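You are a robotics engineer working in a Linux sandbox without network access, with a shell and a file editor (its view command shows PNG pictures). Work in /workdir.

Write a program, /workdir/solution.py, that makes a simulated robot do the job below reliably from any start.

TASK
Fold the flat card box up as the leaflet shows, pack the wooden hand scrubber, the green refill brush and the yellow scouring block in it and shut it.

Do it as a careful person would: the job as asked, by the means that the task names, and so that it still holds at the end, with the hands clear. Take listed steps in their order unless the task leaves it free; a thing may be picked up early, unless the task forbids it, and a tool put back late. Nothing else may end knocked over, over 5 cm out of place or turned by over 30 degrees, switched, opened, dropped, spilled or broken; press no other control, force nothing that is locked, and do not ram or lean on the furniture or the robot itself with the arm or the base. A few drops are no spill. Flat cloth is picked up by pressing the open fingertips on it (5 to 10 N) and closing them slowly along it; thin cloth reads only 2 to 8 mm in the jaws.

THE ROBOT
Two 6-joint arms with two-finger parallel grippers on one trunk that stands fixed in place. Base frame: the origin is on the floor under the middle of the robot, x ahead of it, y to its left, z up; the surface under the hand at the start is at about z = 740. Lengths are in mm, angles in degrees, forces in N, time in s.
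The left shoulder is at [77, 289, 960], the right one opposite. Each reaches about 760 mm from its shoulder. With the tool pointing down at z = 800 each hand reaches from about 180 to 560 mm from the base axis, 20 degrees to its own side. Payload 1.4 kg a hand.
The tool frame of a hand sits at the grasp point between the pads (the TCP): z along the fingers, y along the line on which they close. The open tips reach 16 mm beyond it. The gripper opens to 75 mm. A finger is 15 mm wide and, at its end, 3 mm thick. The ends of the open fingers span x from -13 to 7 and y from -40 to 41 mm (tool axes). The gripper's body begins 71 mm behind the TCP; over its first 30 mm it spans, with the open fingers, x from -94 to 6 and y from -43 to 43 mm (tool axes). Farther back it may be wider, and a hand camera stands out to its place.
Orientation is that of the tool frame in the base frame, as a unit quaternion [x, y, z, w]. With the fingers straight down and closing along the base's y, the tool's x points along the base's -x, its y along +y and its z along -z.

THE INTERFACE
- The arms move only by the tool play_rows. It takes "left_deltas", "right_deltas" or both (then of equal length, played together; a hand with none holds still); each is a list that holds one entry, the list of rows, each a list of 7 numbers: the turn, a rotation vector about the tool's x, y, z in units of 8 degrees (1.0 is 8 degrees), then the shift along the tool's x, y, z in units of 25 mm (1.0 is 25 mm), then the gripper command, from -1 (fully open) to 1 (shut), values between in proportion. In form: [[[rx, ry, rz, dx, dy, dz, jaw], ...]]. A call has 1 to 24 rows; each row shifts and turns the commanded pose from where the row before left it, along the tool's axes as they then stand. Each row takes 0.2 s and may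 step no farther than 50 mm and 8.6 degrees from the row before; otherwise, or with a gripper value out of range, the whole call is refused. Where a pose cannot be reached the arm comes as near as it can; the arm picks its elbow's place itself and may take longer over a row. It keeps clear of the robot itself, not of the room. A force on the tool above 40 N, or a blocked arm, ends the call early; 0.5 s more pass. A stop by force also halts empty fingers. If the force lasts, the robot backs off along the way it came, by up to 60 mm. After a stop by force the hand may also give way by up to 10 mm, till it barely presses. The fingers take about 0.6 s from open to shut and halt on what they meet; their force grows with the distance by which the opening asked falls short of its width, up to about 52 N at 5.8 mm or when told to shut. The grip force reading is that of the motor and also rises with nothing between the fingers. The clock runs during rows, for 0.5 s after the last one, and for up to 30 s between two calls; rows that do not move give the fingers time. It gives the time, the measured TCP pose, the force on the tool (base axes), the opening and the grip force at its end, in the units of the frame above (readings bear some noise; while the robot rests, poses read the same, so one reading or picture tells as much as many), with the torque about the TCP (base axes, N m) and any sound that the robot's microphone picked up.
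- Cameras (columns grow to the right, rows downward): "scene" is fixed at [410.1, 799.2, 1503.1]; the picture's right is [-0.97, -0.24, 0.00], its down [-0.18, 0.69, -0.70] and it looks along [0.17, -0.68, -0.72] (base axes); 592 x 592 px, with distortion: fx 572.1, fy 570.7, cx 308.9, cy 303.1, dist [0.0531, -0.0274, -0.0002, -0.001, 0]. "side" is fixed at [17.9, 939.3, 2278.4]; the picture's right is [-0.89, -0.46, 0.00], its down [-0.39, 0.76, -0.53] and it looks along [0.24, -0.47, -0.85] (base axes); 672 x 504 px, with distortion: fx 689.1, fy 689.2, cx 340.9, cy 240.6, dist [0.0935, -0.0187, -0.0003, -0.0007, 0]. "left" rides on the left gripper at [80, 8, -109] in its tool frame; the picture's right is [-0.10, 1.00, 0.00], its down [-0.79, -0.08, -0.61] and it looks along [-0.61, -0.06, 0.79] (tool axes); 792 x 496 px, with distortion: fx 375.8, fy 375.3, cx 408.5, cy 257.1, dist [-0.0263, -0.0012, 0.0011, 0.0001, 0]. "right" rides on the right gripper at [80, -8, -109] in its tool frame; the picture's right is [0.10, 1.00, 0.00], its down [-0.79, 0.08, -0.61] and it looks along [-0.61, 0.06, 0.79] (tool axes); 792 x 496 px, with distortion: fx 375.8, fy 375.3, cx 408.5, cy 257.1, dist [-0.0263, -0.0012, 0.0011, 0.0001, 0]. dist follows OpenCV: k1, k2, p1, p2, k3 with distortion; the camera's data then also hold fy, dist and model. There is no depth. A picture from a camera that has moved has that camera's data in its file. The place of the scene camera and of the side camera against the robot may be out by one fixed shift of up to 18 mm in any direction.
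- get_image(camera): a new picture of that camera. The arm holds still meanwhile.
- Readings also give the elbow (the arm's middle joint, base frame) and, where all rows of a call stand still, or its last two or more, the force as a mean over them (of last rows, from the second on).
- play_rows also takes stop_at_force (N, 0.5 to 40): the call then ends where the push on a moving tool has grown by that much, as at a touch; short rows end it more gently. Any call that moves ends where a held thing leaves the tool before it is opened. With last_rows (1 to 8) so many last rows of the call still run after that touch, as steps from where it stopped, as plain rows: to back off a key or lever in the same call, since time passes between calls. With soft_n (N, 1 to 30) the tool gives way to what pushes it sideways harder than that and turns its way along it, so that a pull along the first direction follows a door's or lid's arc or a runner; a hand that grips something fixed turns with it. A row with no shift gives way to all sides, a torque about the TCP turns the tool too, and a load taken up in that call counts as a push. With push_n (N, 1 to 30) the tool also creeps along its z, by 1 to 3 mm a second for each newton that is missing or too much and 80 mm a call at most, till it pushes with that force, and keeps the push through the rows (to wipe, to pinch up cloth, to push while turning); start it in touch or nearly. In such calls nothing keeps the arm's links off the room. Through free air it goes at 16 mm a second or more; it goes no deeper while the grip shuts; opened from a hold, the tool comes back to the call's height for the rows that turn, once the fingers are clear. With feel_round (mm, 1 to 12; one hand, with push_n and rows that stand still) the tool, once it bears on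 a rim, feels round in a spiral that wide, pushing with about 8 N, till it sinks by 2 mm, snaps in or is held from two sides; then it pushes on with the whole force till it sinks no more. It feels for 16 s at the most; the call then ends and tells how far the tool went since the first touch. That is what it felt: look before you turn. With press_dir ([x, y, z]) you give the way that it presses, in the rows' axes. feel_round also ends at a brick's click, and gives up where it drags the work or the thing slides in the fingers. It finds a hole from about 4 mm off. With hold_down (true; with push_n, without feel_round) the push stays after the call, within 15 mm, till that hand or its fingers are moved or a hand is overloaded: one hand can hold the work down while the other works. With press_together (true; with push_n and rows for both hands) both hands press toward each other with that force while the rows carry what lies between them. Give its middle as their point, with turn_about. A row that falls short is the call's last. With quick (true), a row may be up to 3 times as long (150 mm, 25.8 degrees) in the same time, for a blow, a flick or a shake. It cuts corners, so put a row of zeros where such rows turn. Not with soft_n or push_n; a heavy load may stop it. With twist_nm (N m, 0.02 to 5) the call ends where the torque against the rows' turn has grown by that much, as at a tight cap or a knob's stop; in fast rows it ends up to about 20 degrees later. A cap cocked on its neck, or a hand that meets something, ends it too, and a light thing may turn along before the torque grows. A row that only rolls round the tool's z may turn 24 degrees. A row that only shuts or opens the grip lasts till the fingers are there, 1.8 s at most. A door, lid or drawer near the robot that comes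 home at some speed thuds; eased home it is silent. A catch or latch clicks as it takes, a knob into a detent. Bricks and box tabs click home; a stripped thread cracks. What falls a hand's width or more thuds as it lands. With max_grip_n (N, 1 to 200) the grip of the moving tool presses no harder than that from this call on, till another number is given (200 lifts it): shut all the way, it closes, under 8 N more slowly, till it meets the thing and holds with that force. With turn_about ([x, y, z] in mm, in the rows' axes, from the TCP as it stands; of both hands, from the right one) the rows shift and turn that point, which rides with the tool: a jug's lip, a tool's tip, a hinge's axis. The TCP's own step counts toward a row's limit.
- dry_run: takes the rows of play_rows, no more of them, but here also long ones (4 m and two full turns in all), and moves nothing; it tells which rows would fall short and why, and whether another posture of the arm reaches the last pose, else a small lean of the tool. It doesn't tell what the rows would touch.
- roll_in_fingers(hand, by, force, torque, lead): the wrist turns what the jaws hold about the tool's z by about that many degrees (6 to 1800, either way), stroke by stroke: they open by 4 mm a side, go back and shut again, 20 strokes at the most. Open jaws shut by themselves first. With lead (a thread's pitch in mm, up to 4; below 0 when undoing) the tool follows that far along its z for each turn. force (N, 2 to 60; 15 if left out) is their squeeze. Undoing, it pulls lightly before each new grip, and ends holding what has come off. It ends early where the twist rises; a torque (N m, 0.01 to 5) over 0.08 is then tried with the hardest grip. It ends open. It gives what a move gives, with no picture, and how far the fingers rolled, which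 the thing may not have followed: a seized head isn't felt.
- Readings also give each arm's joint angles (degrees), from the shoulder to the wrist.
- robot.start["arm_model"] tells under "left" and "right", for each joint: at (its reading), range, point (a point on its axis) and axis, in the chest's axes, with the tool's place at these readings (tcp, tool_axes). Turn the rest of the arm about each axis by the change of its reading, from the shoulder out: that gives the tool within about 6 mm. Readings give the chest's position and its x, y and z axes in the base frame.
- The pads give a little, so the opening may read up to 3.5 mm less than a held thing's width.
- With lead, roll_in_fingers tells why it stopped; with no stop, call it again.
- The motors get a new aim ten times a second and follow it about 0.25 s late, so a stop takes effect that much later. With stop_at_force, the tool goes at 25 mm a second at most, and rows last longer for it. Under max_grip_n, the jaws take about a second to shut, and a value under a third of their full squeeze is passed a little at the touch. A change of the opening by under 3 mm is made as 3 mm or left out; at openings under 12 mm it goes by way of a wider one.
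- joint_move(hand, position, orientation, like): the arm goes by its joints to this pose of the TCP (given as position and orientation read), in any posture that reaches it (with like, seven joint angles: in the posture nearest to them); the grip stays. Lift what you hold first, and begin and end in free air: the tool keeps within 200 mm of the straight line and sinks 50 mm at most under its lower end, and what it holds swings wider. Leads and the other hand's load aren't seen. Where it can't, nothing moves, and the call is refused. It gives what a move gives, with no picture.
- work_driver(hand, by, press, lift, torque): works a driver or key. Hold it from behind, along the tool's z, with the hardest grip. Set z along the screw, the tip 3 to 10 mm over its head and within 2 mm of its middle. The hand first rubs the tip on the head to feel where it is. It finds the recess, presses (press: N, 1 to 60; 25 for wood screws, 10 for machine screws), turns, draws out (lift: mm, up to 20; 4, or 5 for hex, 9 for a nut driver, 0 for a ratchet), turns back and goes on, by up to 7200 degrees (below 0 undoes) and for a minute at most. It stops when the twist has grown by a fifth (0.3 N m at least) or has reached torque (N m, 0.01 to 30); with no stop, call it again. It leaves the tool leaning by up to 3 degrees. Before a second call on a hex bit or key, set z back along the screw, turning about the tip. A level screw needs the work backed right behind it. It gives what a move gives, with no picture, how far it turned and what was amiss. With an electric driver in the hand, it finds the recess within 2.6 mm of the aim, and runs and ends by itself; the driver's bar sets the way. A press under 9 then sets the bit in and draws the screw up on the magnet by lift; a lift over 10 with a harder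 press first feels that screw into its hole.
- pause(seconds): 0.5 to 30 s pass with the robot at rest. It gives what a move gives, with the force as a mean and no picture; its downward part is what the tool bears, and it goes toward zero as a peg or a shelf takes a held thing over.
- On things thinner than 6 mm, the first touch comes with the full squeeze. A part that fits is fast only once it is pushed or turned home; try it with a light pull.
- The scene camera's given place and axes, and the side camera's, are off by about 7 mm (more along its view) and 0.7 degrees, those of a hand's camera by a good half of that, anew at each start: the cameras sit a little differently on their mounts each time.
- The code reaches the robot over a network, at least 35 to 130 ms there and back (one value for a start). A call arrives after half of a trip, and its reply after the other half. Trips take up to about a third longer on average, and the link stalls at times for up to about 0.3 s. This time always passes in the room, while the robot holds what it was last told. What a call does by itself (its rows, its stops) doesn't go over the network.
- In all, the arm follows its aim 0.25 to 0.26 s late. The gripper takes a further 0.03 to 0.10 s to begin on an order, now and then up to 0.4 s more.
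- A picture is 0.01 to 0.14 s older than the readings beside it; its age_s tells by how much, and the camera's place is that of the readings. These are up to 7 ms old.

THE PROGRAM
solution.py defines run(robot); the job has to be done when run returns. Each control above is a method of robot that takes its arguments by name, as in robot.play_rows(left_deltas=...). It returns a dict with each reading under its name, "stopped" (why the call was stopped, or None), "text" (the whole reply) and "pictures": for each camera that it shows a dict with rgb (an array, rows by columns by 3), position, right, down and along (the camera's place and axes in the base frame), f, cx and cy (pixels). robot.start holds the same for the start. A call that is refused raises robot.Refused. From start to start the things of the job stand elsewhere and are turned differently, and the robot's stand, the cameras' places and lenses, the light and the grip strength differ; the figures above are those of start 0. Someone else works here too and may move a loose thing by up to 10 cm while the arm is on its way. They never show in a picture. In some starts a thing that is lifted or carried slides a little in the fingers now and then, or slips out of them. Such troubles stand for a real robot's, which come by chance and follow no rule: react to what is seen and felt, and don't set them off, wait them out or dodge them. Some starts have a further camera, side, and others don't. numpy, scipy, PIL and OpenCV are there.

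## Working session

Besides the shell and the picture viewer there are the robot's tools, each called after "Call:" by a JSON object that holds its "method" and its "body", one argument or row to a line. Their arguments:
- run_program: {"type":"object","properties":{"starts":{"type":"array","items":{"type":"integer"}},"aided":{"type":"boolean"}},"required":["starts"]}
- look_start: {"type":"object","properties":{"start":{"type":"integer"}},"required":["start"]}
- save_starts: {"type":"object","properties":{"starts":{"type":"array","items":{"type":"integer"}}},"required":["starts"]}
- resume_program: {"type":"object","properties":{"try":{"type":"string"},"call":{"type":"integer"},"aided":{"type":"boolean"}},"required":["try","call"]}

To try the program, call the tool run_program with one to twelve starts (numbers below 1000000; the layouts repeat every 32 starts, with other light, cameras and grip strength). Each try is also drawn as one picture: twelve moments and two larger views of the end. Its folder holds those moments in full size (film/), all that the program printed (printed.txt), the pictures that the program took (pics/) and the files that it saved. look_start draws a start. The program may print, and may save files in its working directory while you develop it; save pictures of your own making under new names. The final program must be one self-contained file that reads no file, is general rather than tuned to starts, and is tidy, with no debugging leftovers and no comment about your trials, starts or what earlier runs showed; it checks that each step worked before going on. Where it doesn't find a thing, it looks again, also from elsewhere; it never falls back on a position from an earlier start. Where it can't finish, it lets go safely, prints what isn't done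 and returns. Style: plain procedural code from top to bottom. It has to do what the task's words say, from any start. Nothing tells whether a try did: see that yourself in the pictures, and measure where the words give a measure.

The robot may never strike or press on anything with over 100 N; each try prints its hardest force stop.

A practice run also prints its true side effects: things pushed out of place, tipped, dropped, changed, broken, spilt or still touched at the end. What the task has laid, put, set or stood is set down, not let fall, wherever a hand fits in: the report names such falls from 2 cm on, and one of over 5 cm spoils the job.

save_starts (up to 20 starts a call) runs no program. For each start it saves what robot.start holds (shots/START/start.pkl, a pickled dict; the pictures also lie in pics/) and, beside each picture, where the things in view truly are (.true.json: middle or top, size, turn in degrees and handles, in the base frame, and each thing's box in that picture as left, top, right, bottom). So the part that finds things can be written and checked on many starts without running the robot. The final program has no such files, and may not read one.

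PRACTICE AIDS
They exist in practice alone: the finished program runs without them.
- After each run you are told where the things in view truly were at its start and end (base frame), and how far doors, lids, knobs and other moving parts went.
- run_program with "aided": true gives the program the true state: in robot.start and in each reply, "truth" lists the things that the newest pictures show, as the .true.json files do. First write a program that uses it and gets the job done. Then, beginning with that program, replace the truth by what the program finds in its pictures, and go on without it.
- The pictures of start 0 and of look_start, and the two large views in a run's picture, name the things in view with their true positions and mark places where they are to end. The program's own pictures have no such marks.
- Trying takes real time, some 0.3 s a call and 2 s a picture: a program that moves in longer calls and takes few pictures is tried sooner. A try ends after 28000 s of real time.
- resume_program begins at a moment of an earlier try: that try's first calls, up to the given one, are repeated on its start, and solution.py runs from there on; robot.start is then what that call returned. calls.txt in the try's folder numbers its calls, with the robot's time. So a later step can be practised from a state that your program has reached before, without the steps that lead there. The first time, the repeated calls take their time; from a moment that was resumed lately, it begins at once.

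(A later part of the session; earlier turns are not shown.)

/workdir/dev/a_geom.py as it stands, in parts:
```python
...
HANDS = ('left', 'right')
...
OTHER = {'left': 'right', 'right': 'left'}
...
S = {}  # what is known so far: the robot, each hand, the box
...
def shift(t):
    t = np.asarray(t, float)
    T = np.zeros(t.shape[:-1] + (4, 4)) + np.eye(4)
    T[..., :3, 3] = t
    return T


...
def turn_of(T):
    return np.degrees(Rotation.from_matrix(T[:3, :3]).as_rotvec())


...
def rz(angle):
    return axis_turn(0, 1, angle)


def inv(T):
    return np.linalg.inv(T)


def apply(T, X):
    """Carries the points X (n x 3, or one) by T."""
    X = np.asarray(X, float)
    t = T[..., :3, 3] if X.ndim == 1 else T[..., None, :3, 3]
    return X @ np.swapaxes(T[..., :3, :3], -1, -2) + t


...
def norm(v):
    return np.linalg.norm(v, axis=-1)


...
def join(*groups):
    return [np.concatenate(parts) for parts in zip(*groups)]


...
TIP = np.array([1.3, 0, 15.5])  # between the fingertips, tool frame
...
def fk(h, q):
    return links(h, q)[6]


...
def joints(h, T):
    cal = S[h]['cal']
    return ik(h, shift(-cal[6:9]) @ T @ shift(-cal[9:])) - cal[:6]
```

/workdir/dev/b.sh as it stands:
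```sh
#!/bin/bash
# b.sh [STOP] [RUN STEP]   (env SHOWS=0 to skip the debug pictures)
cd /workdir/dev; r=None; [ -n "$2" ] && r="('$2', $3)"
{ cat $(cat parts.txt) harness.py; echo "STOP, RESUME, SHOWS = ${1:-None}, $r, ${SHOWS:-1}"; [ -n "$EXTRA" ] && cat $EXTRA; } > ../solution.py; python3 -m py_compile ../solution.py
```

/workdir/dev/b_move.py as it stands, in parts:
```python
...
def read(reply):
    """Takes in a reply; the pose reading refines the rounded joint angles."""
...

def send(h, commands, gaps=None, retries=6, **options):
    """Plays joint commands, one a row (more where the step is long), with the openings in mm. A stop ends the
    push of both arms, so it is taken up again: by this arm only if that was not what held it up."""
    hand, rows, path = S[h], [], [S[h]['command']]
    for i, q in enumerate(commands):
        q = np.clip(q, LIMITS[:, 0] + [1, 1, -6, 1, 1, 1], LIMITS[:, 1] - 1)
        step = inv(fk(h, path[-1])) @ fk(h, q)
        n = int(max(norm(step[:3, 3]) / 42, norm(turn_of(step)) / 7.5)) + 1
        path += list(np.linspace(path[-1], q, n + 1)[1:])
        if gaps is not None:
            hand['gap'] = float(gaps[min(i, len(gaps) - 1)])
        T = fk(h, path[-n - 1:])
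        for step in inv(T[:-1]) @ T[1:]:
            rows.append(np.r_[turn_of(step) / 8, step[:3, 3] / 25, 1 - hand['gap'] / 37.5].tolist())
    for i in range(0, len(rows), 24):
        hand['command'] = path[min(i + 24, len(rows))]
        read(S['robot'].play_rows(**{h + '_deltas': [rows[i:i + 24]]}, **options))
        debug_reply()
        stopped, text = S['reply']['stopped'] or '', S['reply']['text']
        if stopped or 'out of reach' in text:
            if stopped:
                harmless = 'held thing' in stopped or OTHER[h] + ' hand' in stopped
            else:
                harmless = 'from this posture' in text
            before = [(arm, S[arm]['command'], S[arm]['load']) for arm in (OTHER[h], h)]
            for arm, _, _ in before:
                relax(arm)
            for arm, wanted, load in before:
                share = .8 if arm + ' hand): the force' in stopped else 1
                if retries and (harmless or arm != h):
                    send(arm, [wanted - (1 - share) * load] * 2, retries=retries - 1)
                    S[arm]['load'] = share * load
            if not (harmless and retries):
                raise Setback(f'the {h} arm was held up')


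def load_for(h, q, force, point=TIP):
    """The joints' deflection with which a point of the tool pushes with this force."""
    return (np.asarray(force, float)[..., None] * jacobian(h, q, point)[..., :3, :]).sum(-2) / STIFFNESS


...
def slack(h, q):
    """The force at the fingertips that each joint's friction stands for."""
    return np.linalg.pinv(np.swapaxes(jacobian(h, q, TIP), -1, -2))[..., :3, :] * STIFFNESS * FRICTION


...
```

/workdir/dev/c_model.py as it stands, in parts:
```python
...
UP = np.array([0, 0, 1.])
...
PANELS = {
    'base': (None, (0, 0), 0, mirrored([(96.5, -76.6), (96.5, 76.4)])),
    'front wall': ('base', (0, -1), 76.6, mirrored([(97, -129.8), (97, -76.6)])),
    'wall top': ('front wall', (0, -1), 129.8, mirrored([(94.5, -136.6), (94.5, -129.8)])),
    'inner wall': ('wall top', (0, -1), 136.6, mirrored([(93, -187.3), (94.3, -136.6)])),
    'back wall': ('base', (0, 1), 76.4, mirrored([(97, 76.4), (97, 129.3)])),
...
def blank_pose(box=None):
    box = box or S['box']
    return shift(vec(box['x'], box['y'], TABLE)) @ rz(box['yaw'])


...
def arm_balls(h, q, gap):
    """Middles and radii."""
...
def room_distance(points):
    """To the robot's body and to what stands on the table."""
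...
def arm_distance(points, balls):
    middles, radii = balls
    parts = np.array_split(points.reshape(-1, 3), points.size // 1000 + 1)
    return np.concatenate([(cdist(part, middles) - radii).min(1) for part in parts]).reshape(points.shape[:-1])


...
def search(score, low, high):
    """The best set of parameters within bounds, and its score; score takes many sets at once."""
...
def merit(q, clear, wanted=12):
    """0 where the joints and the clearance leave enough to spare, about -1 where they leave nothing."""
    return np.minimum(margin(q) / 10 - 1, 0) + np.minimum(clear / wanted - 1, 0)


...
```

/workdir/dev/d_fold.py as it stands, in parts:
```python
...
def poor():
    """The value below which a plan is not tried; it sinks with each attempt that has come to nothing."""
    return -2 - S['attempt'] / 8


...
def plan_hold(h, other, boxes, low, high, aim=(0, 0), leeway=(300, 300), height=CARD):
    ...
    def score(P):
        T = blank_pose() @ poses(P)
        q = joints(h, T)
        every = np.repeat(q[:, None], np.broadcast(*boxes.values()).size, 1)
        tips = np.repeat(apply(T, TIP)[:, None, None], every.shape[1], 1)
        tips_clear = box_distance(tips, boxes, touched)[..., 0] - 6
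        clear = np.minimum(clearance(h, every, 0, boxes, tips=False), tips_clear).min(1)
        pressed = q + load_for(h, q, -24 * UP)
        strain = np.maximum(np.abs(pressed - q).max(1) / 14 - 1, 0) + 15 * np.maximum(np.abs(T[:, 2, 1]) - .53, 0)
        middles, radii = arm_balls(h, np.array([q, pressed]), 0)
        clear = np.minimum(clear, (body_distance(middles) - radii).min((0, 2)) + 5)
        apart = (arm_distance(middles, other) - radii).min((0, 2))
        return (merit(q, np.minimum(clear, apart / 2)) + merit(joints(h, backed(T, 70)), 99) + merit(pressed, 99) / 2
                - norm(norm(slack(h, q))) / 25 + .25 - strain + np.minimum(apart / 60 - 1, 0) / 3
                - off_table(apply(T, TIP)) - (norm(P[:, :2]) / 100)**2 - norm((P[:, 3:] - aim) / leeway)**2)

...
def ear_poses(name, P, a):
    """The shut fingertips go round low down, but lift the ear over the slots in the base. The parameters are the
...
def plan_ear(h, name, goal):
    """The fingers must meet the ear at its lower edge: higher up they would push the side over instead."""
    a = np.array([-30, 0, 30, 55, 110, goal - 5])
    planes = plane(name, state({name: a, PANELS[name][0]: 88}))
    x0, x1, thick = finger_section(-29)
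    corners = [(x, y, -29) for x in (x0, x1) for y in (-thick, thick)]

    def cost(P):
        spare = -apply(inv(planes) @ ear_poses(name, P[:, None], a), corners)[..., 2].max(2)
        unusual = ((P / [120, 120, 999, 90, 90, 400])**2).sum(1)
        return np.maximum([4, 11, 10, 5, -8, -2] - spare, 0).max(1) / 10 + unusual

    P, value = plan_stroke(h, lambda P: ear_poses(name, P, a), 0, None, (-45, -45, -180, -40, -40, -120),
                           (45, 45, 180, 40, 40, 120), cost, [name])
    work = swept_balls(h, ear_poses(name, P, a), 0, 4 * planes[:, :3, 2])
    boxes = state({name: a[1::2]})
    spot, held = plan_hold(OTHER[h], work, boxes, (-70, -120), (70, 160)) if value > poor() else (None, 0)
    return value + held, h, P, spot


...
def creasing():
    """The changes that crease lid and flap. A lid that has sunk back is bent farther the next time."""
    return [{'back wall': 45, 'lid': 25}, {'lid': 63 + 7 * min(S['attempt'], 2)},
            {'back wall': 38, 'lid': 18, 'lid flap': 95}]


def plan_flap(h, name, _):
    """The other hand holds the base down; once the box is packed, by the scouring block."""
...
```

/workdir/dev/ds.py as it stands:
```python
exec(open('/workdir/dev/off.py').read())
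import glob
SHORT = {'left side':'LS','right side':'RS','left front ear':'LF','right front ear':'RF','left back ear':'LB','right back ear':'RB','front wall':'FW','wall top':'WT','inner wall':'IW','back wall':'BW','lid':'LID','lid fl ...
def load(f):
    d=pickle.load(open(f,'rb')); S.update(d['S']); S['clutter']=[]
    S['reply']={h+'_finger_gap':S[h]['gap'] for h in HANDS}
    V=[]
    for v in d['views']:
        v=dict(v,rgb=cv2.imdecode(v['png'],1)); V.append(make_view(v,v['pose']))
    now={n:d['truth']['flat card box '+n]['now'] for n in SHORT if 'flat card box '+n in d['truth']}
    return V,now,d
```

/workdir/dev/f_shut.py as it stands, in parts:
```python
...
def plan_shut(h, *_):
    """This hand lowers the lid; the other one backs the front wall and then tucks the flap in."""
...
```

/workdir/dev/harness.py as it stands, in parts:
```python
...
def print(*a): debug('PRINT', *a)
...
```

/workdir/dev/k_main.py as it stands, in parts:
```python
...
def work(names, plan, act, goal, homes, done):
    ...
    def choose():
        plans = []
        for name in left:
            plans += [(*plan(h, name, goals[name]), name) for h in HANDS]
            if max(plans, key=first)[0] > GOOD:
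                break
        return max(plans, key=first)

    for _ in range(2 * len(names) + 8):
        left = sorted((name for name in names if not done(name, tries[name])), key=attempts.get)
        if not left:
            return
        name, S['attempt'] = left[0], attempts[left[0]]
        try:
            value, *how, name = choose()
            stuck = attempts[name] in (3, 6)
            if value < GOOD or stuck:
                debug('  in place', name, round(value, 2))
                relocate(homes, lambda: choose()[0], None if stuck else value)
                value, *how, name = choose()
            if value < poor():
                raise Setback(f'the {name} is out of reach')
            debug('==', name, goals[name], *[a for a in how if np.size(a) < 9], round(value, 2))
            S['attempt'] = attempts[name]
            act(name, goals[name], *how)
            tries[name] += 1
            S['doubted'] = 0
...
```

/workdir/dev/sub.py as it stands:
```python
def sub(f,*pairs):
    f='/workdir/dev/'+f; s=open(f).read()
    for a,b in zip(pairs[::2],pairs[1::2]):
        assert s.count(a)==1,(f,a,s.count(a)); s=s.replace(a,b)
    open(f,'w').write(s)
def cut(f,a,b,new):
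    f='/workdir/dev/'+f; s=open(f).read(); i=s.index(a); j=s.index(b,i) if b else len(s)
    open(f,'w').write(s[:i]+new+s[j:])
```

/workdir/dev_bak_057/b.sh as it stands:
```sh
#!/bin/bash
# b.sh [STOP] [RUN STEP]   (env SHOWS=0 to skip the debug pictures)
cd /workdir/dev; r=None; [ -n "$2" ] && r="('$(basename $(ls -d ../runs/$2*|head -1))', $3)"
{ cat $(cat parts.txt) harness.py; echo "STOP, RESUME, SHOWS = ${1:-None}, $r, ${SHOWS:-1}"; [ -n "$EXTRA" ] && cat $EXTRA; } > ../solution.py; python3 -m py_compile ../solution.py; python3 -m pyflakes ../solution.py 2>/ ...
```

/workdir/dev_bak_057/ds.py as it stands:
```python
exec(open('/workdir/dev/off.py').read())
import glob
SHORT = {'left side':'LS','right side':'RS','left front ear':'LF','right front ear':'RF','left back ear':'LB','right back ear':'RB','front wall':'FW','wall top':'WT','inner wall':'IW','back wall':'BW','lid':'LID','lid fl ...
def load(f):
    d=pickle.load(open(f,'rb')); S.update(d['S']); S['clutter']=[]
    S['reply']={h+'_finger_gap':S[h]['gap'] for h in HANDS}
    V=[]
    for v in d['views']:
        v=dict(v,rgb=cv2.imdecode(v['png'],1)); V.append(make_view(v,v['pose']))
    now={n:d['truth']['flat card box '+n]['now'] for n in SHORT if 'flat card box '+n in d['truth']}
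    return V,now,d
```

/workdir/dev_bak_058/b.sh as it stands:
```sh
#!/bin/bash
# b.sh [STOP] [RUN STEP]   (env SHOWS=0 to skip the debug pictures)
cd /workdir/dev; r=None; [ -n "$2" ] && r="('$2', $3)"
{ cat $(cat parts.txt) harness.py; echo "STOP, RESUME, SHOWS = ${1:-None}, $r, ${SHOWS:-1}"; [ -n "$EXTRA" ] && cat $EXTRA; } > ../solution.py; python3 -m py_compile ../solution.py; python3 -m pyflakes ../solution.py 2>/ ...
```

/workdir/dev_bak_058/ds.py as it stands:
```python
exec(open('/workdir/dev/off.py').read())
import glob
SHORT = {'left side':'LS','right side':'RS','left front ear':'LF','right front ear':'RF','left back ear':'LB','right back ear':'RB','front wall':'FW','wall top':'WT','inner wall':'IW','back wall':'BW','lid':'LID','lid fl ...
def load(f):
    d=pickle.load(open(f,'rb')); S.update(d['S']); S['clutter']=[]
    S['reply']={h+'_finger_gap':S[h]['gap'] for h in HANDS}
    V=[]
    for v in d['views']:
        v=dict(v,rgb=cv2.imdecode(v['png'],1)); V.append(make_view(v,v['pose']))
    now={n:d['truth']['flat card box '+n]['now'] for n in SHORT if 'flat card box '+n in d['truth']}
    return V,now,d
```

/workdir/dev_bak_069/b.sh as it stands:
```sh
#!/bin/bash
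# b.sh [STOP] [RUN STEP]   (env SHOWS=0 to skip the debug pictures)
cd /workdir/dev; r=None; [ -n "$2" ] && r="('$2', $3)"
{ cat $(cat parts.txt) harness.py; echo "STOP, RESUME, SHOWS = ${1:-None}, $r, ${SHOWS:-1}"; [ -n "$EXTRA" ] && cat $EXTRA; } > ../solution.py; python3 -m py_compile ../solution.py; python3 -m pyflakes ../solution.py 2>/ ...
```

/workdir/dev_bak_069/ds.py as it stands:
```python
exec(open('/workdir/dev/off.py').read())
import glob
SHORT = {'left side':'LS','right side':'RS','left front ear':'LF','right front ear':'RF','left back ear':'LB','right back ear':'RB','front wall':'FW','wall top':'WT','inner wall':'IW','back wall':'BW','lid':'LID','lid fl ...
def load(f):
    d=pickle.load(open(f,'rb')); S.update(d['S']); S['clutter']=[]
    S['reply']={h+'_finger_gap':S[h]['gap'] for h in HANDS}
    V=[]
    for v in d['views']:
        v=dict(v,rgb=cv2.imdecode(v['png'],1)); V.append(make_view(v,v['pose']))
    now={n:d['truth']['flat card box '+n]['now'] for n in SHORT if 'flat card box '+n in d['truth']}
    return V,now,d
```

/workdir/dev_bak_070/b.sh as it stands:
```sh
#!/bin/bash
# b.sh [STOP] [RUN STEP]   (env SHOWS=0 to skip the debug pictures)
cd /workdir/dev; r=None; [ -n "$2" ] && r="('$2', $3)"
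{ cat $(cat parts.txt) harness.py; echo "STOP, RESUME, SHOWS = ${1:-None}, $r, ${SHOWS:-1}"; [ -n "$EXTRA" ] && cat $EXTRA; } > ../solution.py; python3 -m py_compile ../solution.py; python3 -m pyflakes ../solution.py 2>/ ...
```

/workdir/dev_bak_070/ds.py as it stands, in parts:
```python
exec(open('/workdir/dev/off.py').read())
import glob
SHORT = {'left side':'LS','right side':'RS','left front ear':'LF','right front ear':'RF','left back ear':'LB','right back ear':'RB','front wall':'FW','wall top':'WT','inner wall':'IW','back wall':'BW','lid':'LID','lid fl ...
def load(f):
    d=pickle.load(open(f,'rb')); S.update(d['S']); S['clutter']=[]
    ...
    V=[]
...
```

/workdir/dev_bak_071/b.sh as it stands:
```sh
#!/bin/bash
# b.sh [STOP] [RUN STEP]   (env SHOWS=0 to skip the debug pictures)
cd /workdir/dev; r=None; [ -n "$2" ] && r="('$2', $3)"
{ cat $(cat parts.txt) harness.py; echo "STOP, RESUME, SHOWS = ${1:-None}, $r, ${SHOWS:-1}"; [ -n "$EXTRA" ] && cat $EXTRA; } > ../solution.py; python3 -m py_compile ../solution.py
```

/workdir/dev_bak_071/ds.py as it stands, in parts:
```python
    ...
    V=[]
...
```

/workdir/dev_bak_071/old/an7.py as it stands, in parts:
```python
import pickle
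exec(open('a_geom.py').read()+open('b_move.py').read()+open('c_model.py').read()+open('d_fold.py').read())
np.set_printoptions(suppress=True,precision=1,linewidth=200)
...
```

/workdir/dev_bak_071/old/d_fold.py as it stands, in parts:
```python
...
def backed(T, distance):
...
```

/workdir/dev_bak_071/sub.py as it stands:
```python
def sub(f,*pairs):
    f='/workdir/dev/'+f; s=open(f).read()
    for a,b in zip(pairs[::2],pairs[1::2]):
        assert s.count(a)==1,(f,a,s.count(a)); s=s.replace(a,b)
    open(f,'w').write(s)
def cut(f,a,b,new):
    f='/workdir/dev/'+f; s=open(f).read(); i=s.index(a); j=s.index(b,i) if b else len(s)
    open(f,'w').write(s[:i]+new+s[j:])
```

```bash
cd /workdir/dev; cat > /tmp/e1.py <<'E'
exec(open('/workdir/dev/ds.py').read())
import re
def tray_dist(t,X):
    T=shift(t['centre'])@rz(t['yaw']); x=apply(inv(T),X)[...,:2]; s=np.array(t['size'][:2])/2
    return norm(x-np.clip(x,-s,s))
for r in sorted(glob.glob('/workdir/runs/07[01]_start*')):
    L=open(r+'/log.txt').read().split('\n')
    ck=pickle.load(open(r+'/ck_1.pkl','rb'))
    tray=None
    for f in sorted(glob.glob(r+'/v*.pkl')):
        t=pickle.load(open(f,'rb'))['truth']
        if 'grey order tray' in t: tray=t['grey order tray']; break
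    out=[]
    for i,l in enumerate(L):
        m=re.match(r'== (\w+ \w+ ear) (\d+) (\w+) \[(.*)\] (\S+)',l)
        if not m or 'left' in m[1]: continue
        n=int(re.search(r'#(\d+)',L[i+1])[1])
        d=pickle.load(open(r+'/v%03d.pkl'%n,'rb')); S.update(d['S']); S['clutter']=ck['clutter']
        P=np.array(m[4].split(),float); a=np.array([-45,-30,0,30])
        T=ear_poses(m[1],P,a); tips=apply(T,TIP)
        mid,rad=arm_balls(m[3],joints(m[3],T),0)
        out.append('%s %s %s room %s arm %s true %s'%(m[1][6:10],m[3][0],m[5],room_distance(tips).round(),(room_distance(mid)-rad).min(-1).round(),tray_dist(tray,tips).round().min()))
    print(r[-12:],' | '.join(out))
E
python3 /tmp/e1.py
```

```text
070_start320 back r -0.74 room [125. 130. 156. 176.] arm [18. 23. 42. 40.] true 124.0 | fron r -0.9 room [100. 110. 130. 132.] arm [21. 16. 11.  9.] true 103.0
070_start321 fron r -0.59 room [115. 108. 102. 107.] arm [11. 19. 16.  5.] true 167.0 | back r -0.83 room [120. 125. 151. 171.] arm [32. 36. 45. 42.] true 121.0
070_start324 fron r -0.54 room [132. 124. 116. 118.] arm [16. 18. 20. 12.] true 146.0 | back r -1.17 room [30. 30. 42. 67.] arm [ 6.  6. 14. 32.] true 28.0
070_start325 fron r -0.46 room [127. 119. 111. 113.] arm [37. 33. 23.  8.] true 174.0 | back r -1.42 room [27. 30. 45. 67.] arm [ 4.  5. 14. 34.] true 33.0
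070_start328 back r -0.74 room [48. 59. 78. 95.] arm [ 9. 13. 21. 40.] true 43.0 | fron r -1.03 room [35. 49. 71. 84.] arm [18. 25. 13.  6.] true 48.0
070_start334 fron r -0.66 room [113. 115. 106. 108.] arm [6. 6. 6. 7.] true 109.0 | back r -0.87 room [ 53.  55.  76. 101.] arm [ 3.  6.  8. 35.] true 52.0
070_start337 fron r -0.5 room [ 62.  73.  93. 106.] arm [11. 11. 11. 26.] true 58.0 | back l -1.97 room [ 80.  90. 115. 135.] arm [25. 29. 34. 53.] true 80.0
070_start340 back r -0.75 room [148. 160. 182. 206.] arm [18. 24. 50. 48.] true 146.0 | fron r -0.51 room [127. 121. 115. 120.] arm [28. 21. 14.  6.] true 124.0
070_start342 fron r -0.82 room [ 98. 108. 103. 107.] arm [18. 14.  7.  5.] true 94.0 | back r -0.82 room [40. 45. 70. 90.] arm [ 4.  7. 16. 36.] true 51.0
070_start343 fron r -0.87 room [112. 106. 100. 105.] arm [21. 17. 10.  7.] true 195.0 | back r -0.65 room [ 76.  76.  91. 116.] arm [ 9.  9. 11. 28.] true 86.0
070_start344 fron r -0.41 room [130. 121. 109. 107.] arm [18. 24. 24.  9.] true 160.0 | back r -0.63 room [38. 45. 71. 95.] arm [ 2.  5. 11. 27.] true 32.0
070_start351 fron r -0.75 room [112. 110. 104. 109.] arm [11. 12.  8.  6.] true 121.0 | back r -0.79 room [ 55.  60.  85. 110.] arm [ 9. 10. 15. 31.] true 62.0
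071_start322 fron r -0.69 room [155. 166. 161. 159.] arm [63. 70. 59. 32.] true 148.0 | fron r -0.69 room [155. 168. 160. 158.] arm [66. 71. 67. 36.] true 149.0 | fron r -0.72 room [155. 168. 162. 160.] arm [35. 24. 10.  9.] true 147.0 | back r -0.93 room [41. 41. 51. 76.] arm [ 7.  5.  7. 19.] true 31.0
071_start323 fron r -0.94 room [30. 35. 58. 82.] arm [ 5.  6. 18. 22.] true 38.0 | back r -0.85 room [36. 51. 73. 93.] arm [ 4.  7. 13. 30.] true 49.0
071_start327 back r -0.84 room [110. 120. 145. 170.] arm [26. 31. 48. 45.] true 107.0 | fron r -1.11 room [104.  97.  89.  91.] arm [32. 24. 14.  5.] true 218.0
071_start329 fron r -0.55 room [35. 45. 70. 90.] arm [4. 8. 8. 7.] true 37.0 | back r -0.93 room [ 60.  62.  80. 104.] arm [12. 12. 17. 31.] true 60.0
071_start335 fron r -0.64 room [122. 116. 109. 114.] arm [13. 18. 13.  6.] true 155.0 | back r -0.95 room [ 60.  71.  93. 118.] arm [15. 21. 27. 49.] true 60.0
071_start336 fron r -0.6 room [126. 118. 110. 112.] arm [28. 21. 11.  5.] true 128.0 | back r -1.48 room [20. 29. 46. 71.] arm [ 1.  7. 17. 37.] true 29.0
071_start337 fron r -0.87 room [108. 101.  93.  95.] arm [14. 14. 14.  5.] true 107.0 | back l -1.9 room [ 80.  90. 115. 135.] arm [29. 33. 41. 53.] true 81.0
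071_start338 back r -0.72 room [ 96. 109. 131. 152.] arm [37. 45. 40. 42.] true 102.0 | fron r -1.33 room [112. 104.  96.  98.] arm [24. 15.  5.  5.] true 125.0
071_start344 fron r -0.4 room [130. 121. 109. 107.] arm [29. 31. 24. 11.] true 162.0 | back r -0.77 room [36. 49. 71. 95.] arm [ 3.  7. 12. 34.] true 33.0
071_start346 fron r -0.71 room [ 94. 108. 103. 107.] arm [9. 9. 8. 6.] true 100.0 | fron r -0.81 room [ 94. 105. 104. 108.] arm [7. 7. 7. 8.] true 100.0 | back r -0.68 room [ 78.  87. 107. 134.] arm [15. 16. 22. 38.] true 77.0
071_start347 back r -1.82 room [ 0.  6. 33. 57.] arm [-4. -1. 14. 34.] true 0.0 | fron r -0.81 room [110. 103.  95.  96.] arm [ 4.  6. 18.  6.] true 119.0
071_start369 fron r -0.68 room [ 57.  68.  89. 102.] arm [14.  9.  7.  9.] true 54.0 | back r -1.91 room [30. 40. 58. 84.] arm [ 1.  6. 18. 37.] true 30.0 | back l -1.88 room [ 82.  91. 115. 137.] arm [19. 20. 25. 49.] true 82.0
```

```bash
cd /workdir/dev; cat > ed.py <<'E'
from sub import *
sub('d_fold.py',
"""        spare = -apply(inv(planes) @ ear_poses(name, P[:, None], a), corners)[..., 2].max(2)
        unusual = ((P / [120, 120, 999, 90, 90, 400])**2).sum(1)
        return np.maximum([4, 11, 10, 5, -8, -2] - spare, 0).max(1) / 10 + unusual
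""",
"""        spare = -apply(inv(planes) @ ear_poses(name, P[:, None], a), corners)[..., 2].max(2)
        cramped = np.maximum(20 - room_distance(apply(ear_poses(name, P, -45), TIP)), 0) / 10
        unusual = ((P / [120, 120, 999, 90, 90, 400])**2).sum(1)
        return np.maximum([4, 11, 10, 5, -8, -2] - spare, 0).max(1) / 10 + cramped + unusual
""",
'''    """The fingers must meet the ear at its lower edge: higher up they would push the side over instead."""
''',
'''    """The fingers must come down on bare table and meet the ear at its lower edge: higher up they would push the
    side over instead."""
''')
sub('b_move.py',
"""        step = inv(fk(h, path[-1])) @ fk(h, q)
        n = int(max(norm(step[:3, 3]) / 42, norm(turn_of(step)) / 7.5)) + 1
        path += list(np.linspace(path[-1], q, n + 1)[1:])
        if gaps is not None:
            hand['gap'] = float(gaps[min(i, len(gaps) - 1)])
        T = fk(h, path[-n - 1:])
        for step in inv(T[:-1]) @ T[1:]:
            rows.append(np.r_[turn_of(step) / 8, step[:3, 3] / 25, 1 - hand['gap'] / 37.5].tolist())
""",
"""        steps = steps_between(h, path[-1], q)
        path += list(np.linspace(path[-1], q, len(steps) + 1)[1:])
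        if gaps is not None:
            hand['gap'] = float(gaps[min(i, len(gaps) - 1)])
        rows += [np.r_[turn_of(step) / 8, step[:3, 3] / 25, 1 - hand['gap'] / 37.5].tolist() for step in steps]
""",
'''def send(h, commands, gaps=None, retries=6, **options):
''',
'''def steps_between(h, start, end, n=1):
    """The tool's steps from one set of joint angles to another, each short enough for a row."""
    T = fk(h, np.linspace(start, end, n + 1))
    steps = inv(T[:-1]) @ T[1:]
    if all(norm(step[:3, 3]) < 42 and norm(turn_of(step)) < 7.5 for step in steps):
        return steps
    return steps_between(h, start, end, n + 1)


def send(h, commands, gaps=None, retries=6, **options):
''',
"""            before = [(arm, S[arm]['command'], S[arm]['load']) for arm in (OTHER[h], h)]
""",
"""            rest = path[i:i + 25]
            rest = rest[norm(rest - hand['q'] - hand['load']).argmin():]
            before = [(OTHER[h], [S[OTHER[h]]['command']], S[OTHER[h]]['load']), (h, rest, hand['load'])]
""",
"""                    send(arm, [wanted - (1 - share) * load] * 2, retries=retries - 1)
""",
"""                    send(arm, np.array(wanted + wanted[-1:]) - (1 - share) * load, retries=retries - 1)
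""")
sub('k_main.py',
"""                value, *how, name = choose()
            if value < poor():
""",
"""                value, *how, name = choose()
            if done(name, tries[name]):
                continue
            if value < poor():
""")
E
python3 ed.py; grep -n "^def norm" -A3 a_geom.py; cat > /tmp/e2.py <<'E'
exec(open('/workdir/dev/ds.py').read())
import re
_ph=plan_hold
def plan_hold(h,other,*a,**k):
    spot,v=_ph(h,other,*a,**k)
    q=joints(h,blank_pose()@spot); pressed=q+load_for(h,q,-24*UP)
    m,r=arm_balls(h,np.array([q,pressed]),0)
    AP.append((round((arm_distance(m,other)-r).min()),round(v,2)))
    return spot,v
for r in sys.argv[1:]:
    r='/workdir/runs/'+r
    L=open(r+'/log.txt').read().split('\n')
    ck=pickle.load(open(r+'/ck_1.pkl','rb'))
    out=[]
    for i,l in enumerate(L):
        m=re.match(r'== ([a-z ]+) (\d+) (\w+) \[(.*)\].* (\S+)$',l)
        if not m or m[1] not in PANELS or m[1]=='lid': continue
        n=int(re.search(r'#(\d+)','\n'.join(L[i+1:i+5]))[1])
        d=pickle.load(open(r+'/v%03d.pkl'%n,'rb')); S.update(d['S']); S['clutter']=ck['clutter']
        plan=plan_ear if 'ear' in m[1] else plan_front if 'front wall' in m[1] else plan_flap if 'flap' in m[1] else plan_side
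        AP=[]; v=plan(m[3],m[1],int(m[2]))[0]
        out.append('%s %s/%.2f %s'%(SHORT[m[1]],m[5],v,AP[-1:]))
    print(r[-12:],' | '.join(out))
E
timeout 550 python3 /tmp/e2.py 071_start327 071_start337 071_start323 071_start347 2>&1 | sed 's/np.float64//g'
```

```text
85:def norm(v):
86-    return np.linalg.norm(v, axis=-1)
87-
88-
071_start327 LS -0.34/-0.34 [(48, (-0.34))] | RS -0.55/-0.55 [(26, (-0.55))] | LB -0.46/-0.46 [(43, (-0.37))] | RB -0.84/-0.84 [(61, (-0.37))] | LF -1.01/-1.01 [(46, (-0.4))] | RF -1.11/-1.11 [(74, (-0.31))] | FW -0.24/-0.24 [(53, (-0.24))] | LW -0.75/-0.75 [(26, (-0.74))] | RW -0.66/-0.66 [(27, (-0.62))] | FL -0.59/-0.59 [(40, (-0.53))] | FL -1.71/-1.71 [(-2, (-1.7))]
071_start337 LS -1.23/-1.23 [(53, (-1.23))] | RS -0.66/-0.66 [(27, (-0.48))] | LB -0.46/-0.46 [(60, (-0.33))] | LF -0.88/-0.88 [(51, (-0.48))] | RF -0.87/-0.87 [(61, (-0.19))] | RB -1.9/-1.90 [(28, (-0.71))] | FW -1.34/-1.34 [(64, (-0.15))] | FW -0.3/-0.30 [(57, (-0.24))] | FW -0.27/-0.27 [(56, (-0.23))] | LW -1.06/-1.06 [(39, (-1.06))] | RW -0.55/-0.55 [(34, (-0.55))] | FL -0.66/-0.66 [(25, (-0.59))]
071_start323 LS -0.86/-0.86 [(71, (-0.81))] | RS -0.57/-0.57 [(31, (-0.54))] | LB -0.5/-0.50 [(46, (-0.42))] | RF -0.94/-0.94 [(60, (-0.16))] | LF -0.97/-0.97 [(60, (-0.52))] | RB -0.85/-0.85 [(61, (-0.19))] | FW -1.34/-1.34 [(61, (-0.14))] | FW -0.25/-0.25 [(52, (-0.25))] | LW -0.71/-0.71 [(29, (-0.71))] | RW -0.97/-0.97 [(26, (-0.59))] | FL -0.64/-0.64 [(24, (-0.58))]
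071_start347 LS -0.87/-0.87 [(49, (-0.82))] | RS -0.83/-0.83 [(25, (-0.7))] | LF -0.81/-0.81 [(65, (-0.36))] | LB -0.4/-0.40 [(54, (-0.32))] | RB -1.82/-3.34 [] | RF -0.81/-0.81 [(59, (-0.22))] | FW -1.06/-1.06 [(64, (-0.14))] | LW -0.8/-0.80 [(25, (-0.79))] | RW -0.71/-0.71 [(33, (-0.62))] | RW -0.67/-0.67 [(25, (-0.59))] | RW -0.76/-0.76 [(28, (-0.67))] | RW -0.79/-0.79 [(25, (-0.7))] | RW -0.3/-0.30 [(54, (-0.29))] | FL -0.73/-0.73 [(27, (-0.68))]
```

```bash
cd /workdir; grep -c "^== lid flap" runs/0[67]*/log.txt | grep -v ":[01]$"; grep -h -A6 "^== lid flap" runs/07*/log.txt runs/067*/log.txt | grep look | sed 's/.*BW=/BW=/' | cut -c1-40; cat dev/f_shut.py
```

```text
runs/071_start327/log.txt:2
BW=39 LID=32 FL=46 LW=93 RW=96
BW=39 LID=31 FL=45 LW=98 RW=98
BW=39 LID=29 FL=44 LW=95 RW=100
BW=40 LID=28 FL=45 LW=95 RW=95
BW=38 LID=27(24) FL=45 LW=93 RW=98
BW=40 LID=30 FL=44 LW=91 RW=94
BW=38 LID=29(26) FL=44 LW=93(96) RW=91
BW=39 LID=26 FL=44 LW=93 RW=96
BW=36 LID=27(23) FL=44 LW=95 RW=93
BW=35 LID=17(14) FL=45 LW=90 RW=95
BW=38 LID=20 FL=44 LW=94(97) RW=99(96)
BW=39 LID=26 FL=46 LW=93(96) RW=96
BW=39 LID=24 FL=45 LW=91 RW=93
BW=24 LID=23 FL=52(45) LW=91(95) RW=100(
BW=40 LID=28 FL=45 LW=92 RW=95
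BW=38 LID=23 FL=46 LW=94 RW=94
BW=40 LID=29 FL=45 LW=89 RW=98
BW=40 LID=28 FL=45 LW=92(94) RW=97
BW=38 LID=31 FL=45 LW=91 RW=92
BW=40 LID=26 FL=43(46) LW=91 RW=95
BW=40 LID=31 FL=45 LW=92 RW=94
BW=36 LID=17 FL=45 LW=91 RW=100
BW=40 LID=29 FL=46 LW=97 RW=97(94)
BW=36 LID=28 FL=46 LW=94 RW=97
BW=39 LID=30 FL=45 LW=94 RW=92
BW=40 LID=24 FL=45 LW=93 RW=101
BW=40 LID=28 FL=44 LW=92(94) RW=91
BW=41 LID=28 FL=46 LW=92 RW=95
BW=36(40) LID=29(24) FL=46 LW=91 RW=100
BW=40 LID=29 FL=47 LW=93 RW=95(93)
BW=38 LID=30 FL=45 LW=94 RW=92
BW=41 LID=28 FL=44 LW=92 RW=94
BW=41 LID=29 FL=44 LW=94 RW=99
BW=39 LID=29 FL=45 LW=95 RW=96


# ---------------------------------------------------------------- shutting the lid

ASTRIDE = 56  # opening with one fingertip on the lid and one behind the back wall
SHUTTING = [{'back wall': 90, 'lid': 45}, {'lid': 62}, {'lid flap': 80}, {'lid': 64, 'lid flap': 106}, {'lid': 76},
            {'lid': 90, 'lid flap': 90}]


def astride_poses(P, k):
    """The parameters: lean along the crease, which finger, place along the crease."""
    box = stages(SHUTTING, k)
    tilt = np.degrees(np.arccos(np.clip((1 + 50 * sind(box['lid'])) / (ASTRIDE + 1.2), 0, 1)))
    tilt = np.where(np.asarray(k) < 2, np.interp(k, [0, 2], [np.clip(115 - lid_slope(), 55, 75), 38]), tilt)
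    return pusher('lid', face('lid', box, 50, P[..., 2], .5), tilt, P[..., 0], P[..., 1], -ASTRIDE / 2 - 1.2)


def tuck_poses(P, k):
    """The fingertips go well into the flap's place, as the back wall gives way. The parameters: lean along the crease,
    which way round the hand is, place along the crease, tilt."""
    points = face('lid flap', stages(SHUTTING, k), 28, P[..., 2], np.interp(k, [2, 4, 5], [1, -4, -1.5]))
    return pusher('lid', points, P[..., 3], P[..., 0], P[..., 1], 0)


def plan_shut(h, *_):
    """This hand lowers the lid; the other one backs the front wall and then tucks the flap in."""
    k, late = np.array([0, 1, 2, 5.]), np.array([2, 3, 4, 5.])
    P, value = plan_stroke(h, lambda P: astride_poses(P, k), ASTRIDE, stages(SHUTTING, k), (-20, -1, -15), (20, 1, 15),
                           lambda P: (P[:, 0] / 40)**2 + (P[:, 2] / 60)**2)
    if value < poor():
        return value, h
    work = swept_balls(h, astride_poses(P, k), ASTRIDE, -8 * outward('lid') - 5 * UP)
    Q, tuck = plan_stroke(OTHER[h], lambda Q: tuck_poses(Q, late), 0, stages(SHUTTING, late), (-30, -1, -15, -50),
                          (30, 1, 15, -20), lambda Q: (((Q - [0, 0, 0, -30]) / 60)**2).sum(1), other=work)
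    spot, held = plan_hold(OTHER[h], work, stages(SHUTTING, [0, 1, 1.5, 2]), (-10, -86), (10, -86), (0, -86), height=0)
    return value + tuck + held / 2, h, P, Q, spot


def press_lid(h, P, finger, ks, force, most):
    for k in ks:
        ways = plane('lid', stages(SHUTTING, k))[:, :3, 2]
        force = push(h, astride_poses(P, k), ways, force, most=most, point=finger)
        debug(' [k%.1f %.1fN]' % (k[-1], force), end='')
    show('lid', h, finger, OTHER[h])
    if force > .6 * most:
        raise Setback('the lid does not go down')


def tuck_flap(h, P, Q, finger):
    """The other hand bends the flap in and takes the lid down with it, while this one backs the box. A flap that
    lands on the front wall is pushed farther in."""
    g, out, start = OTHER[h], outward('lid'), tuck_poses(Q, 2)
    travel(g, joints(g, stand_off(g, start, 50)), 0)
    go(g, backed(start, 5), exact=True)
    force, deeper, (backing, _) = 0, 1.5 * (S['attempt'] % 3), split_load(h, S[h]['q'], S[h]['load'], finger)
    for k in np.linspace(2, 5, 37)[1:].reshape(-1, 3):
        slid = shift(out * (out @ (apply(true_pose(h), finger) - apply(astride_poses(P, k[0]), finger)) + deeper))
        ways = -plane('lid', stages(SHUTTING, k))[:, :3, 0]
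        before, force = force, push(g, slid @ tuck_poses(Q, k), ways, force, most=11)
        deeper += 3 * (k[-1] > 4 and (true_pose(g) - tuck_poses(Q, k[-1]))[2, 3] > 5.5)
        path = joints(h, astride_poses(P, k))
        backing = backing - (force - before) * (ways[-1] @ out) * out
        follow(h, path, load=load_for(h, path, backing, finger), tail=1)
        give = np.radians(jacobian(h, path[-1], finger)[:3] @ load_for(h, path[-1], np.eye(3), finger).T)
        backing = backing + .5 * np.linalg.solve(give, lag(h, path[-1], finger))
        show('k%.2f %.1fN back %s' % (k[-1], force, blank_pose()[:3, :3].T @ backing), g, TIP, g if k[-1] in (3, 4, 5) else None)


def shut_lid(_, __, h, P, Q, spot):
    if S['box']['lid flap'] < 24:
        return work(['lid flap'], plan_flap, fold_flap, 0, LID_HOME, creased)
    g, out = OTHER[h], outward('lid')
    finger = TIP - [0, (ASTRIDE / 2 + 1.2) * np.sign(P[1]), 0]
    hold(g, spot, force=14)
    behind = shift(-15 * plane('lid')[:3, 2])
    approach(h, behind @ astride_poses(P, 0), 40, ASTRIDE)
    S['unsure'] = LID_UNSURE
    go(h, behind @ astride_poses(P, 0), exact=True)
    go(h, astride_poses(P, 0), step=5)
    press_lid(h, P, finger, np.linspace(0, 2, 25)[1:].reshape(-1, 4), 1, 9)
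    let_go(g)
    tuck_flap(h, P, Q, finger)
    S['box'].update({'back wall': 89, 'lid': 91, 'lid flap': 88})
    path = joints(h, astride_poses(P, np.array([5.1, 5.2])))
    follow(h, path, load=load_for(h, path, -5 * UP - 2 * out, finger))
    go(g, shift(10 * UP - 10 * out) @ true_pose(g), step=4)
    go(g, shift(70 * UP) @ true_pose(g))
    press_lid(h, P, finger, np.linspace(5.2, 6, 9)[1:].reshape(-1, 2), 5, 12)
    back_off(h, 50)


def is_shut(*_):
    return S['box']['back wall'] > 75 and lid_slope() > 160
```

```bash
cd /workdir/dev; cat > ed.py <<'E'
from sub import *
sub('d_fold.py',
"""    return [{'back wall': 45, 'lid': 25}, {'lid': 63 + 7 * min(S['attempt'], 2)},
""",
"""    return [{'back wall': 45, 'lid': 25, 'lid flap': 0}, {'lid': 63 + 7 * (S['attempt'] % 3)},
""",
"""        return (merit(q, np.minimum(clear, apart / 2)) + merit(joints(h, backed(T, 70)), 99) + merit(pressed, 99) / 2
                - norm(norm(slack(h, q))) / 25 + .25 - strain + np.minimum(apart / 60 - 1, 0) / 3
""",
"""        crowded = np.maximum(1 - apart / 60, 0) / 3 + np.maximum(10 - apart, 0) / 6
        return (merit(q, np.minimum(clear, apart / 2)) + merit(joints(h, backed(T, 70)), 99) + merit(pressed, 99) / 2
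                - norm(norm(slack(h, q))) / 25 + .25 - strain - crowded
""")
E
python3 ed.py; cat > /tmp/e3.py <<'E'
exec(open('/workdir/dev/ds.py').read())
_ph=plan_hold
def plan_hold(h,other,*a,**k):
    spot,v=_ph(h,other,*a,**k)
    q=joints(h,blank_pose()@spot); pressed=q+load_for(h,q,-24*UP)
    m,r=arm_balls(h,np.array([q,pressed]),0)
    AP.append(round((arm_distance(m,other)-r).min()))
    return spot,v
for r in sys.argv[1:]:
    r='/workdir/runs/'+r
    S.update(pickle.load(open(r+('/ck_7.pkl' if '327' not in r else '/ck_6.pkl'),'rb')))
    if '327' in r: S['box']=pickle.load(open(r+'/v079.pkl','rb'))['S']['box']
    out=[]
    for a in (1,2,3):
        S['attempt']=a; AP=[]
        out.append(([round(float(plan_flap(h,'lid flap',0)[0]),2) for h in HANDS],AP))
    S['attempt']=0; AP=[]
    print(r[-12:],out,'shut',[round(float(plan_shut(h)[0]),2) for h in HANDS],AP)
E
timeout 550 python3 /tmp/e3.py 071_start327 071_start337 071_start323 071_start347 071_start322 071_start329 071_start336 071_start369 2>&1; grep -n "1378.4\|14[45][0-9]\.[0-9]" ../runs/071_start327/calls.txt | head -20
```

```text
071_start327 [([-1.03, -30.61], [12]), ([-1.49, -30.61], [13]), ([-0.53, -30.61], [28])] shut [-3.74, -70.76] []
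071_start337 [([-1.21, -25.77], [30]), ([-1.6, -25.77], [10]), ([-0.72, -25.77], [24])] shut [-0.48, -74.08] [103]
071_start323 [([-0.89, -27.4], [20]), ([-2.02, -27.4], [52]), ([-0.53, -27.4], [24])] shut [-0.48, -73.41] [102]
071_start347 [([-1.05, -28.45], [15]), ([-1.58, -28.45], [16]), ([-0.53, -28.45], [24])] shut [-0.52, -70.21] [102]
071_start322 [([-0.85, -25.82], [17]), ([-1.42, -25.82], [12]), ([-0.51, -25.82], [25])] shut [-0.5, -73.15] [102]
071_start329 [([-1.01, -25.65], [17]), ([-1.47, -25.65], [11]), ([-0.51, -25.65], [24])] shut [-0.49, -74.22] [102]
071_start336 [([-0.91, -26.04], [19]), ([-2.02, -26.04], [54]), ([-0.48, -26.04], [30])] shut [-0.48, -74.11] [103]
071_start369 [([-1.15, -28.05], [11]), ([-2.02, -28.05], [61]), ([-0.71, -28.05], [23])] shut [-0.48, -74.43] [104]
768:768 1378.4 s pause
802:802 1442.5 s play_rows
803:803 1448.0 s play_rows
804:804 1449.2 s play_rows
805:805 1453.1 s play_rows
806:806 1453.3 s get_image
807:807 1453.4 s get_image
```

```bash
cd /workdir/dev; cat > ed.py <<'E'
from sub import *
sub('d_fold.py',
"""    return [{'back wall': 45, 'lid': 25, 'lid flap': 0}, {'lid': 63 + 7 * (S['attempt'] % 3)},
""",
"""    more = 8 * (S['attempt'] % 3)
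    return [{'back wall': 45, 'lid': 25, 'lid flap': 0}, {'back wall': 45 - more, 'lid': 63 + more},
""")
E
python3 ed.py; timeout 550 python3 /tmp/e3.py 071_start327 071_start337 071_start323 071_start369 2>&1; SHOWS=0 ./b.sh None 071_start327 6; tail -2 ../solution.py
```

```text
071_start327 [([-0.49, -30.61], [24]), ([-0.53, -30.61], [26]), ([-0.53, -30.61], [28])] shut [-3.74, -70.76] []
071_start337 [([-0.56, -25.77], [23]), ([-0.53, -25.77], [25]), ([-0.72, -25.77], [24])] shut [-0.48, -74.08] [103]
071_start323 [([-0.58, -27.4], [27]), ([-0.46, -27.4], [28]), ([-0.53, -27.4], [24])] shut [-0.48, -73.41] [102]
071_start369 [([-0.6, -28.05], [25]), ([-0.72, -28.05], [26]), ([-0.71, -28.05], [23])] shut [-0.48, -74.43] [104]
    debug(o)
STOP, RESUME, SHOWS = None, ('071_start327', 6), 0
```

Call:
{"method": "resume_program", "body": {
  "try": "071_start327",
  "call": 768,
  "aided": true
}}

```text
start 327: the program ran to its end; ended at 1732 s after 211 calls; force stops 0; side effects: none; picture: runs/072_start327/film.png
truly, at the start (base frame, mm): flat card box middle [336.0, 131.0, 741.0], turned -86.0 degrees; wooden hand scrubber middle [352.0, -306.0, 754.0], turned -40.0 degrees; flat card box inside top [338.0, 132.0, 743.0], turned -86.0 degrees; green refill brush middle [413.0, -247.0, 754.0], turned 136.0 degrees; yellow scouring block middle [470.0, -183.0, 754.0], turned -47.0 degrees; flat card box right front ear middle [242.0, 2.0, 741.0], turned to -0.0 degrees (shut 90.0, open 0.0); grey order tray middle [411.0, -244.0, 746.0], turned -44.0 degrees; flat card box front wall middle [233.0, 124.0, 741.0], turned to -0.0 degrees (shut 90.0, open 0.0); flat card box right side middle [345.0, 9.0, 741.0], turned to 0.0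 degrees (shut 90.0, open 0.0); flat card box wall top middle [203.0, 122.0, 741.0], turned to -0.0 degrees (shut 90.0, open 0.0); flat card box inner wall middle [174.0, 120.0, 741.0], turned to -0.0 degrees (shut 90.0, open 0.0); flat card box right back ear middle [447.0, 16.0, 741.0], turned to 0.0 degrees (shut 90.0, open 0.0); flat card box back wall middle [439.0, 139.0, 741.0], turned to -0.0 degrees (shut 90.0, open 0.0); flat card box left front ear middle [225.0, 247.0, 741.0], turned to -0.0 degrees (shut 90.0, open 0.0); flat card box left side middle [327.0, 254.0, 741.0], turned to 0.0 degrees (shut 90.0, open 0.0); flat card box left back ear middle [430.0, 261.0, 741.0], turned to 0.0 degrees (shut 90.0, open 0.0)
truly, at the end (base frame, mm): flat card box middle [384.0, 110.0, 741.0], turned -6.0 degrees; wooden hand scrubber middle [417.0, 86.0, 753.0], turned -5.0 degrees; flat card box inside top [384.0, 112.0, 743.0], turned -6.0 degrees; green refill brush middle [415.0, 146.0, 753.0], turned -95.0 degrees; yellow scouring block middle [345.0, 129.0, 753.0], turned 84.0 degrees; flat card box wall top middle [377.0, 37.0, 795.0], turned to 82.9 degrees (shut 90.0, open 0.0); flat card box front wall middle [376.0, 34.0, 768.0], turned to 89.5 degrees (shut 90.0, open 0.0); flat card box inner wall middle [377.0, 41.0, 769.0], turned to 96.3 degrees (shut 90.0, open 0.0); flat card box lid flap middle [377.0, 45.0, 770.0], turned to 86.6 degrees (shut 90.0, open 0.0); flat card box left front ear middle [310.0, 44.0, 768.0], turned to 89.6 degrees (shut 90.0, open 0.0); flat card box lid middle [385.0, 117.0, 793.0], turned to 93.2 degrees (shut 90.0, open 0.0); flat card box right front ear middle [443.0, 30.0, 768.0], turned to 89.6 degrees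 (shut 90.0, open 0.0); flat card box left back ear middle [325.0, 190.0, 768.0], turned to 89.5 degrees (shut 90.0, open 0.0); flat card box left lid wing middle [295.0, 124.0, 773.0], turned to 94.5 degrees (shut 90.0, open 0.0); flat card box left side middle [288.0, 120.0, 768.0], turned to 90.6 degrees (shut 90.0, open 0.0); flat card box back wall middle [392.0, 187.0, 768.0], turned to 87.7 degrees (shut 90.0, open 0.0)
truly, parts that move: flat card box right front ear turns from 90 (shut) to 0 (open) degrees: -0 at the start, -57 to 162.7 on the way, 89.6 at the end; flat card box front wall turns from 90 (shut) to 0 (open) degrees: -0 at the start, -0.2 to 90.5 on the way, 89.5 at the end; flat card box right side turns from 90 (shut) to 0 (open) degrees: 0 at the start, 0 to 154.8 on the way, 90.7 at the end; flat card box wall top turns from 90 (shut) to 0 (open) degrees: -0 at the start, -0 to 98.2 on the way, 82.9 at the end; flat card box inner wall turns from 90 (shut) to 0 (open) degrees: -0 at the start, -0 to 108.9 on the way, 96.3 at the end; flat card box right back ear turns from 90 (shut) to 0 (open) degrees: 0 at the start, -57 to 164.9 on the way, 89.5 at the end; flat card box back wall turns from 90 (shut) to 0 (open) degrees: -0 at the start, -1.3 to 90.5 on the way, 87.7 at the end; flat card box left front ear turns from 90 (shut) to 0 (open) degrees: -0 at the start, -51.6 to 164 on the way, 89.6 at the end
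```

```bash
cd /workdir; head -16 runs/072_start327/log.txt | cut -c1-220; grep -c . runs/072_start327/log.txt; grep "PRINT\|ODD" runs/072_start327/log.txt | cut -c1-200
```

```text
== lid flap 0 left [18.   0.6 29.2  0.1] -0.62
  #1 glance right 51/58 at 389 119 -7 err [2.2 3.7 0.1]
    holds tip [42.2 16.3  8. ] F [-3. -4. 25.]
  #2 glance left 102/111 at 389 118 -11 err [ 2.4  2.3 -3.2]
 [1N 2.2] [1N 2.2] [1N 2.2] [2N 2.2] [3N 2.2] [4N 2.2] [5N 2.2] [5N 2.2]    led tip [  5.  151.5 190.2] F [-2.  1.  0.]
  #3 look 0.90 at 391 118 -7 err [ 4.7  0.4 -0.3] LS=90 RS=90 LF=87 RF=89 LB=89 RB=93 FW=90 WT=84 IW=96 BW=38 LID=25(23) FL=44 LW=96 RW=98
CHECKPOINT 7 1454.2 real 1653 cpu 4 ['139404', '127608']
spot yellow scouring block 0 0
spot yellow scouring block 0.6 [ 468.  -185.9]
spot yellow scouring block 0.98 [ 468.5 -186.5]
== pack yellow scouring block right [-13.4   0.2 -20.5  -9.2  -0. ] -0.03
  glance at yellow scouring block 0.98 [1.5 5.2] 0.036047981080651485
  grazing 0.81 [1.5 5.2 0. ]
    down -2.1 gap 71.0 tip [ 113.5 -288.6    3.2] F [-1.  1.  7.]
    grip 44.4 tip [ 112.5 -290.7    3.1] F [1. 1. 5.]
  #4 glance right 43/58 at 390 120 -7 err [ 4.   2.6 -0.2]
59
```

```bash
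cd /workdir/dev; cat > /tmp/extra.py <<'E'
_creased = creased
def creased(name, tries): return tries >= 2 and _creased(name, tries)
E
EXTRA=/tmp/extra.py SHOWS=0 ./b.sh None 071_start327 6
```

```text
(no output)
```

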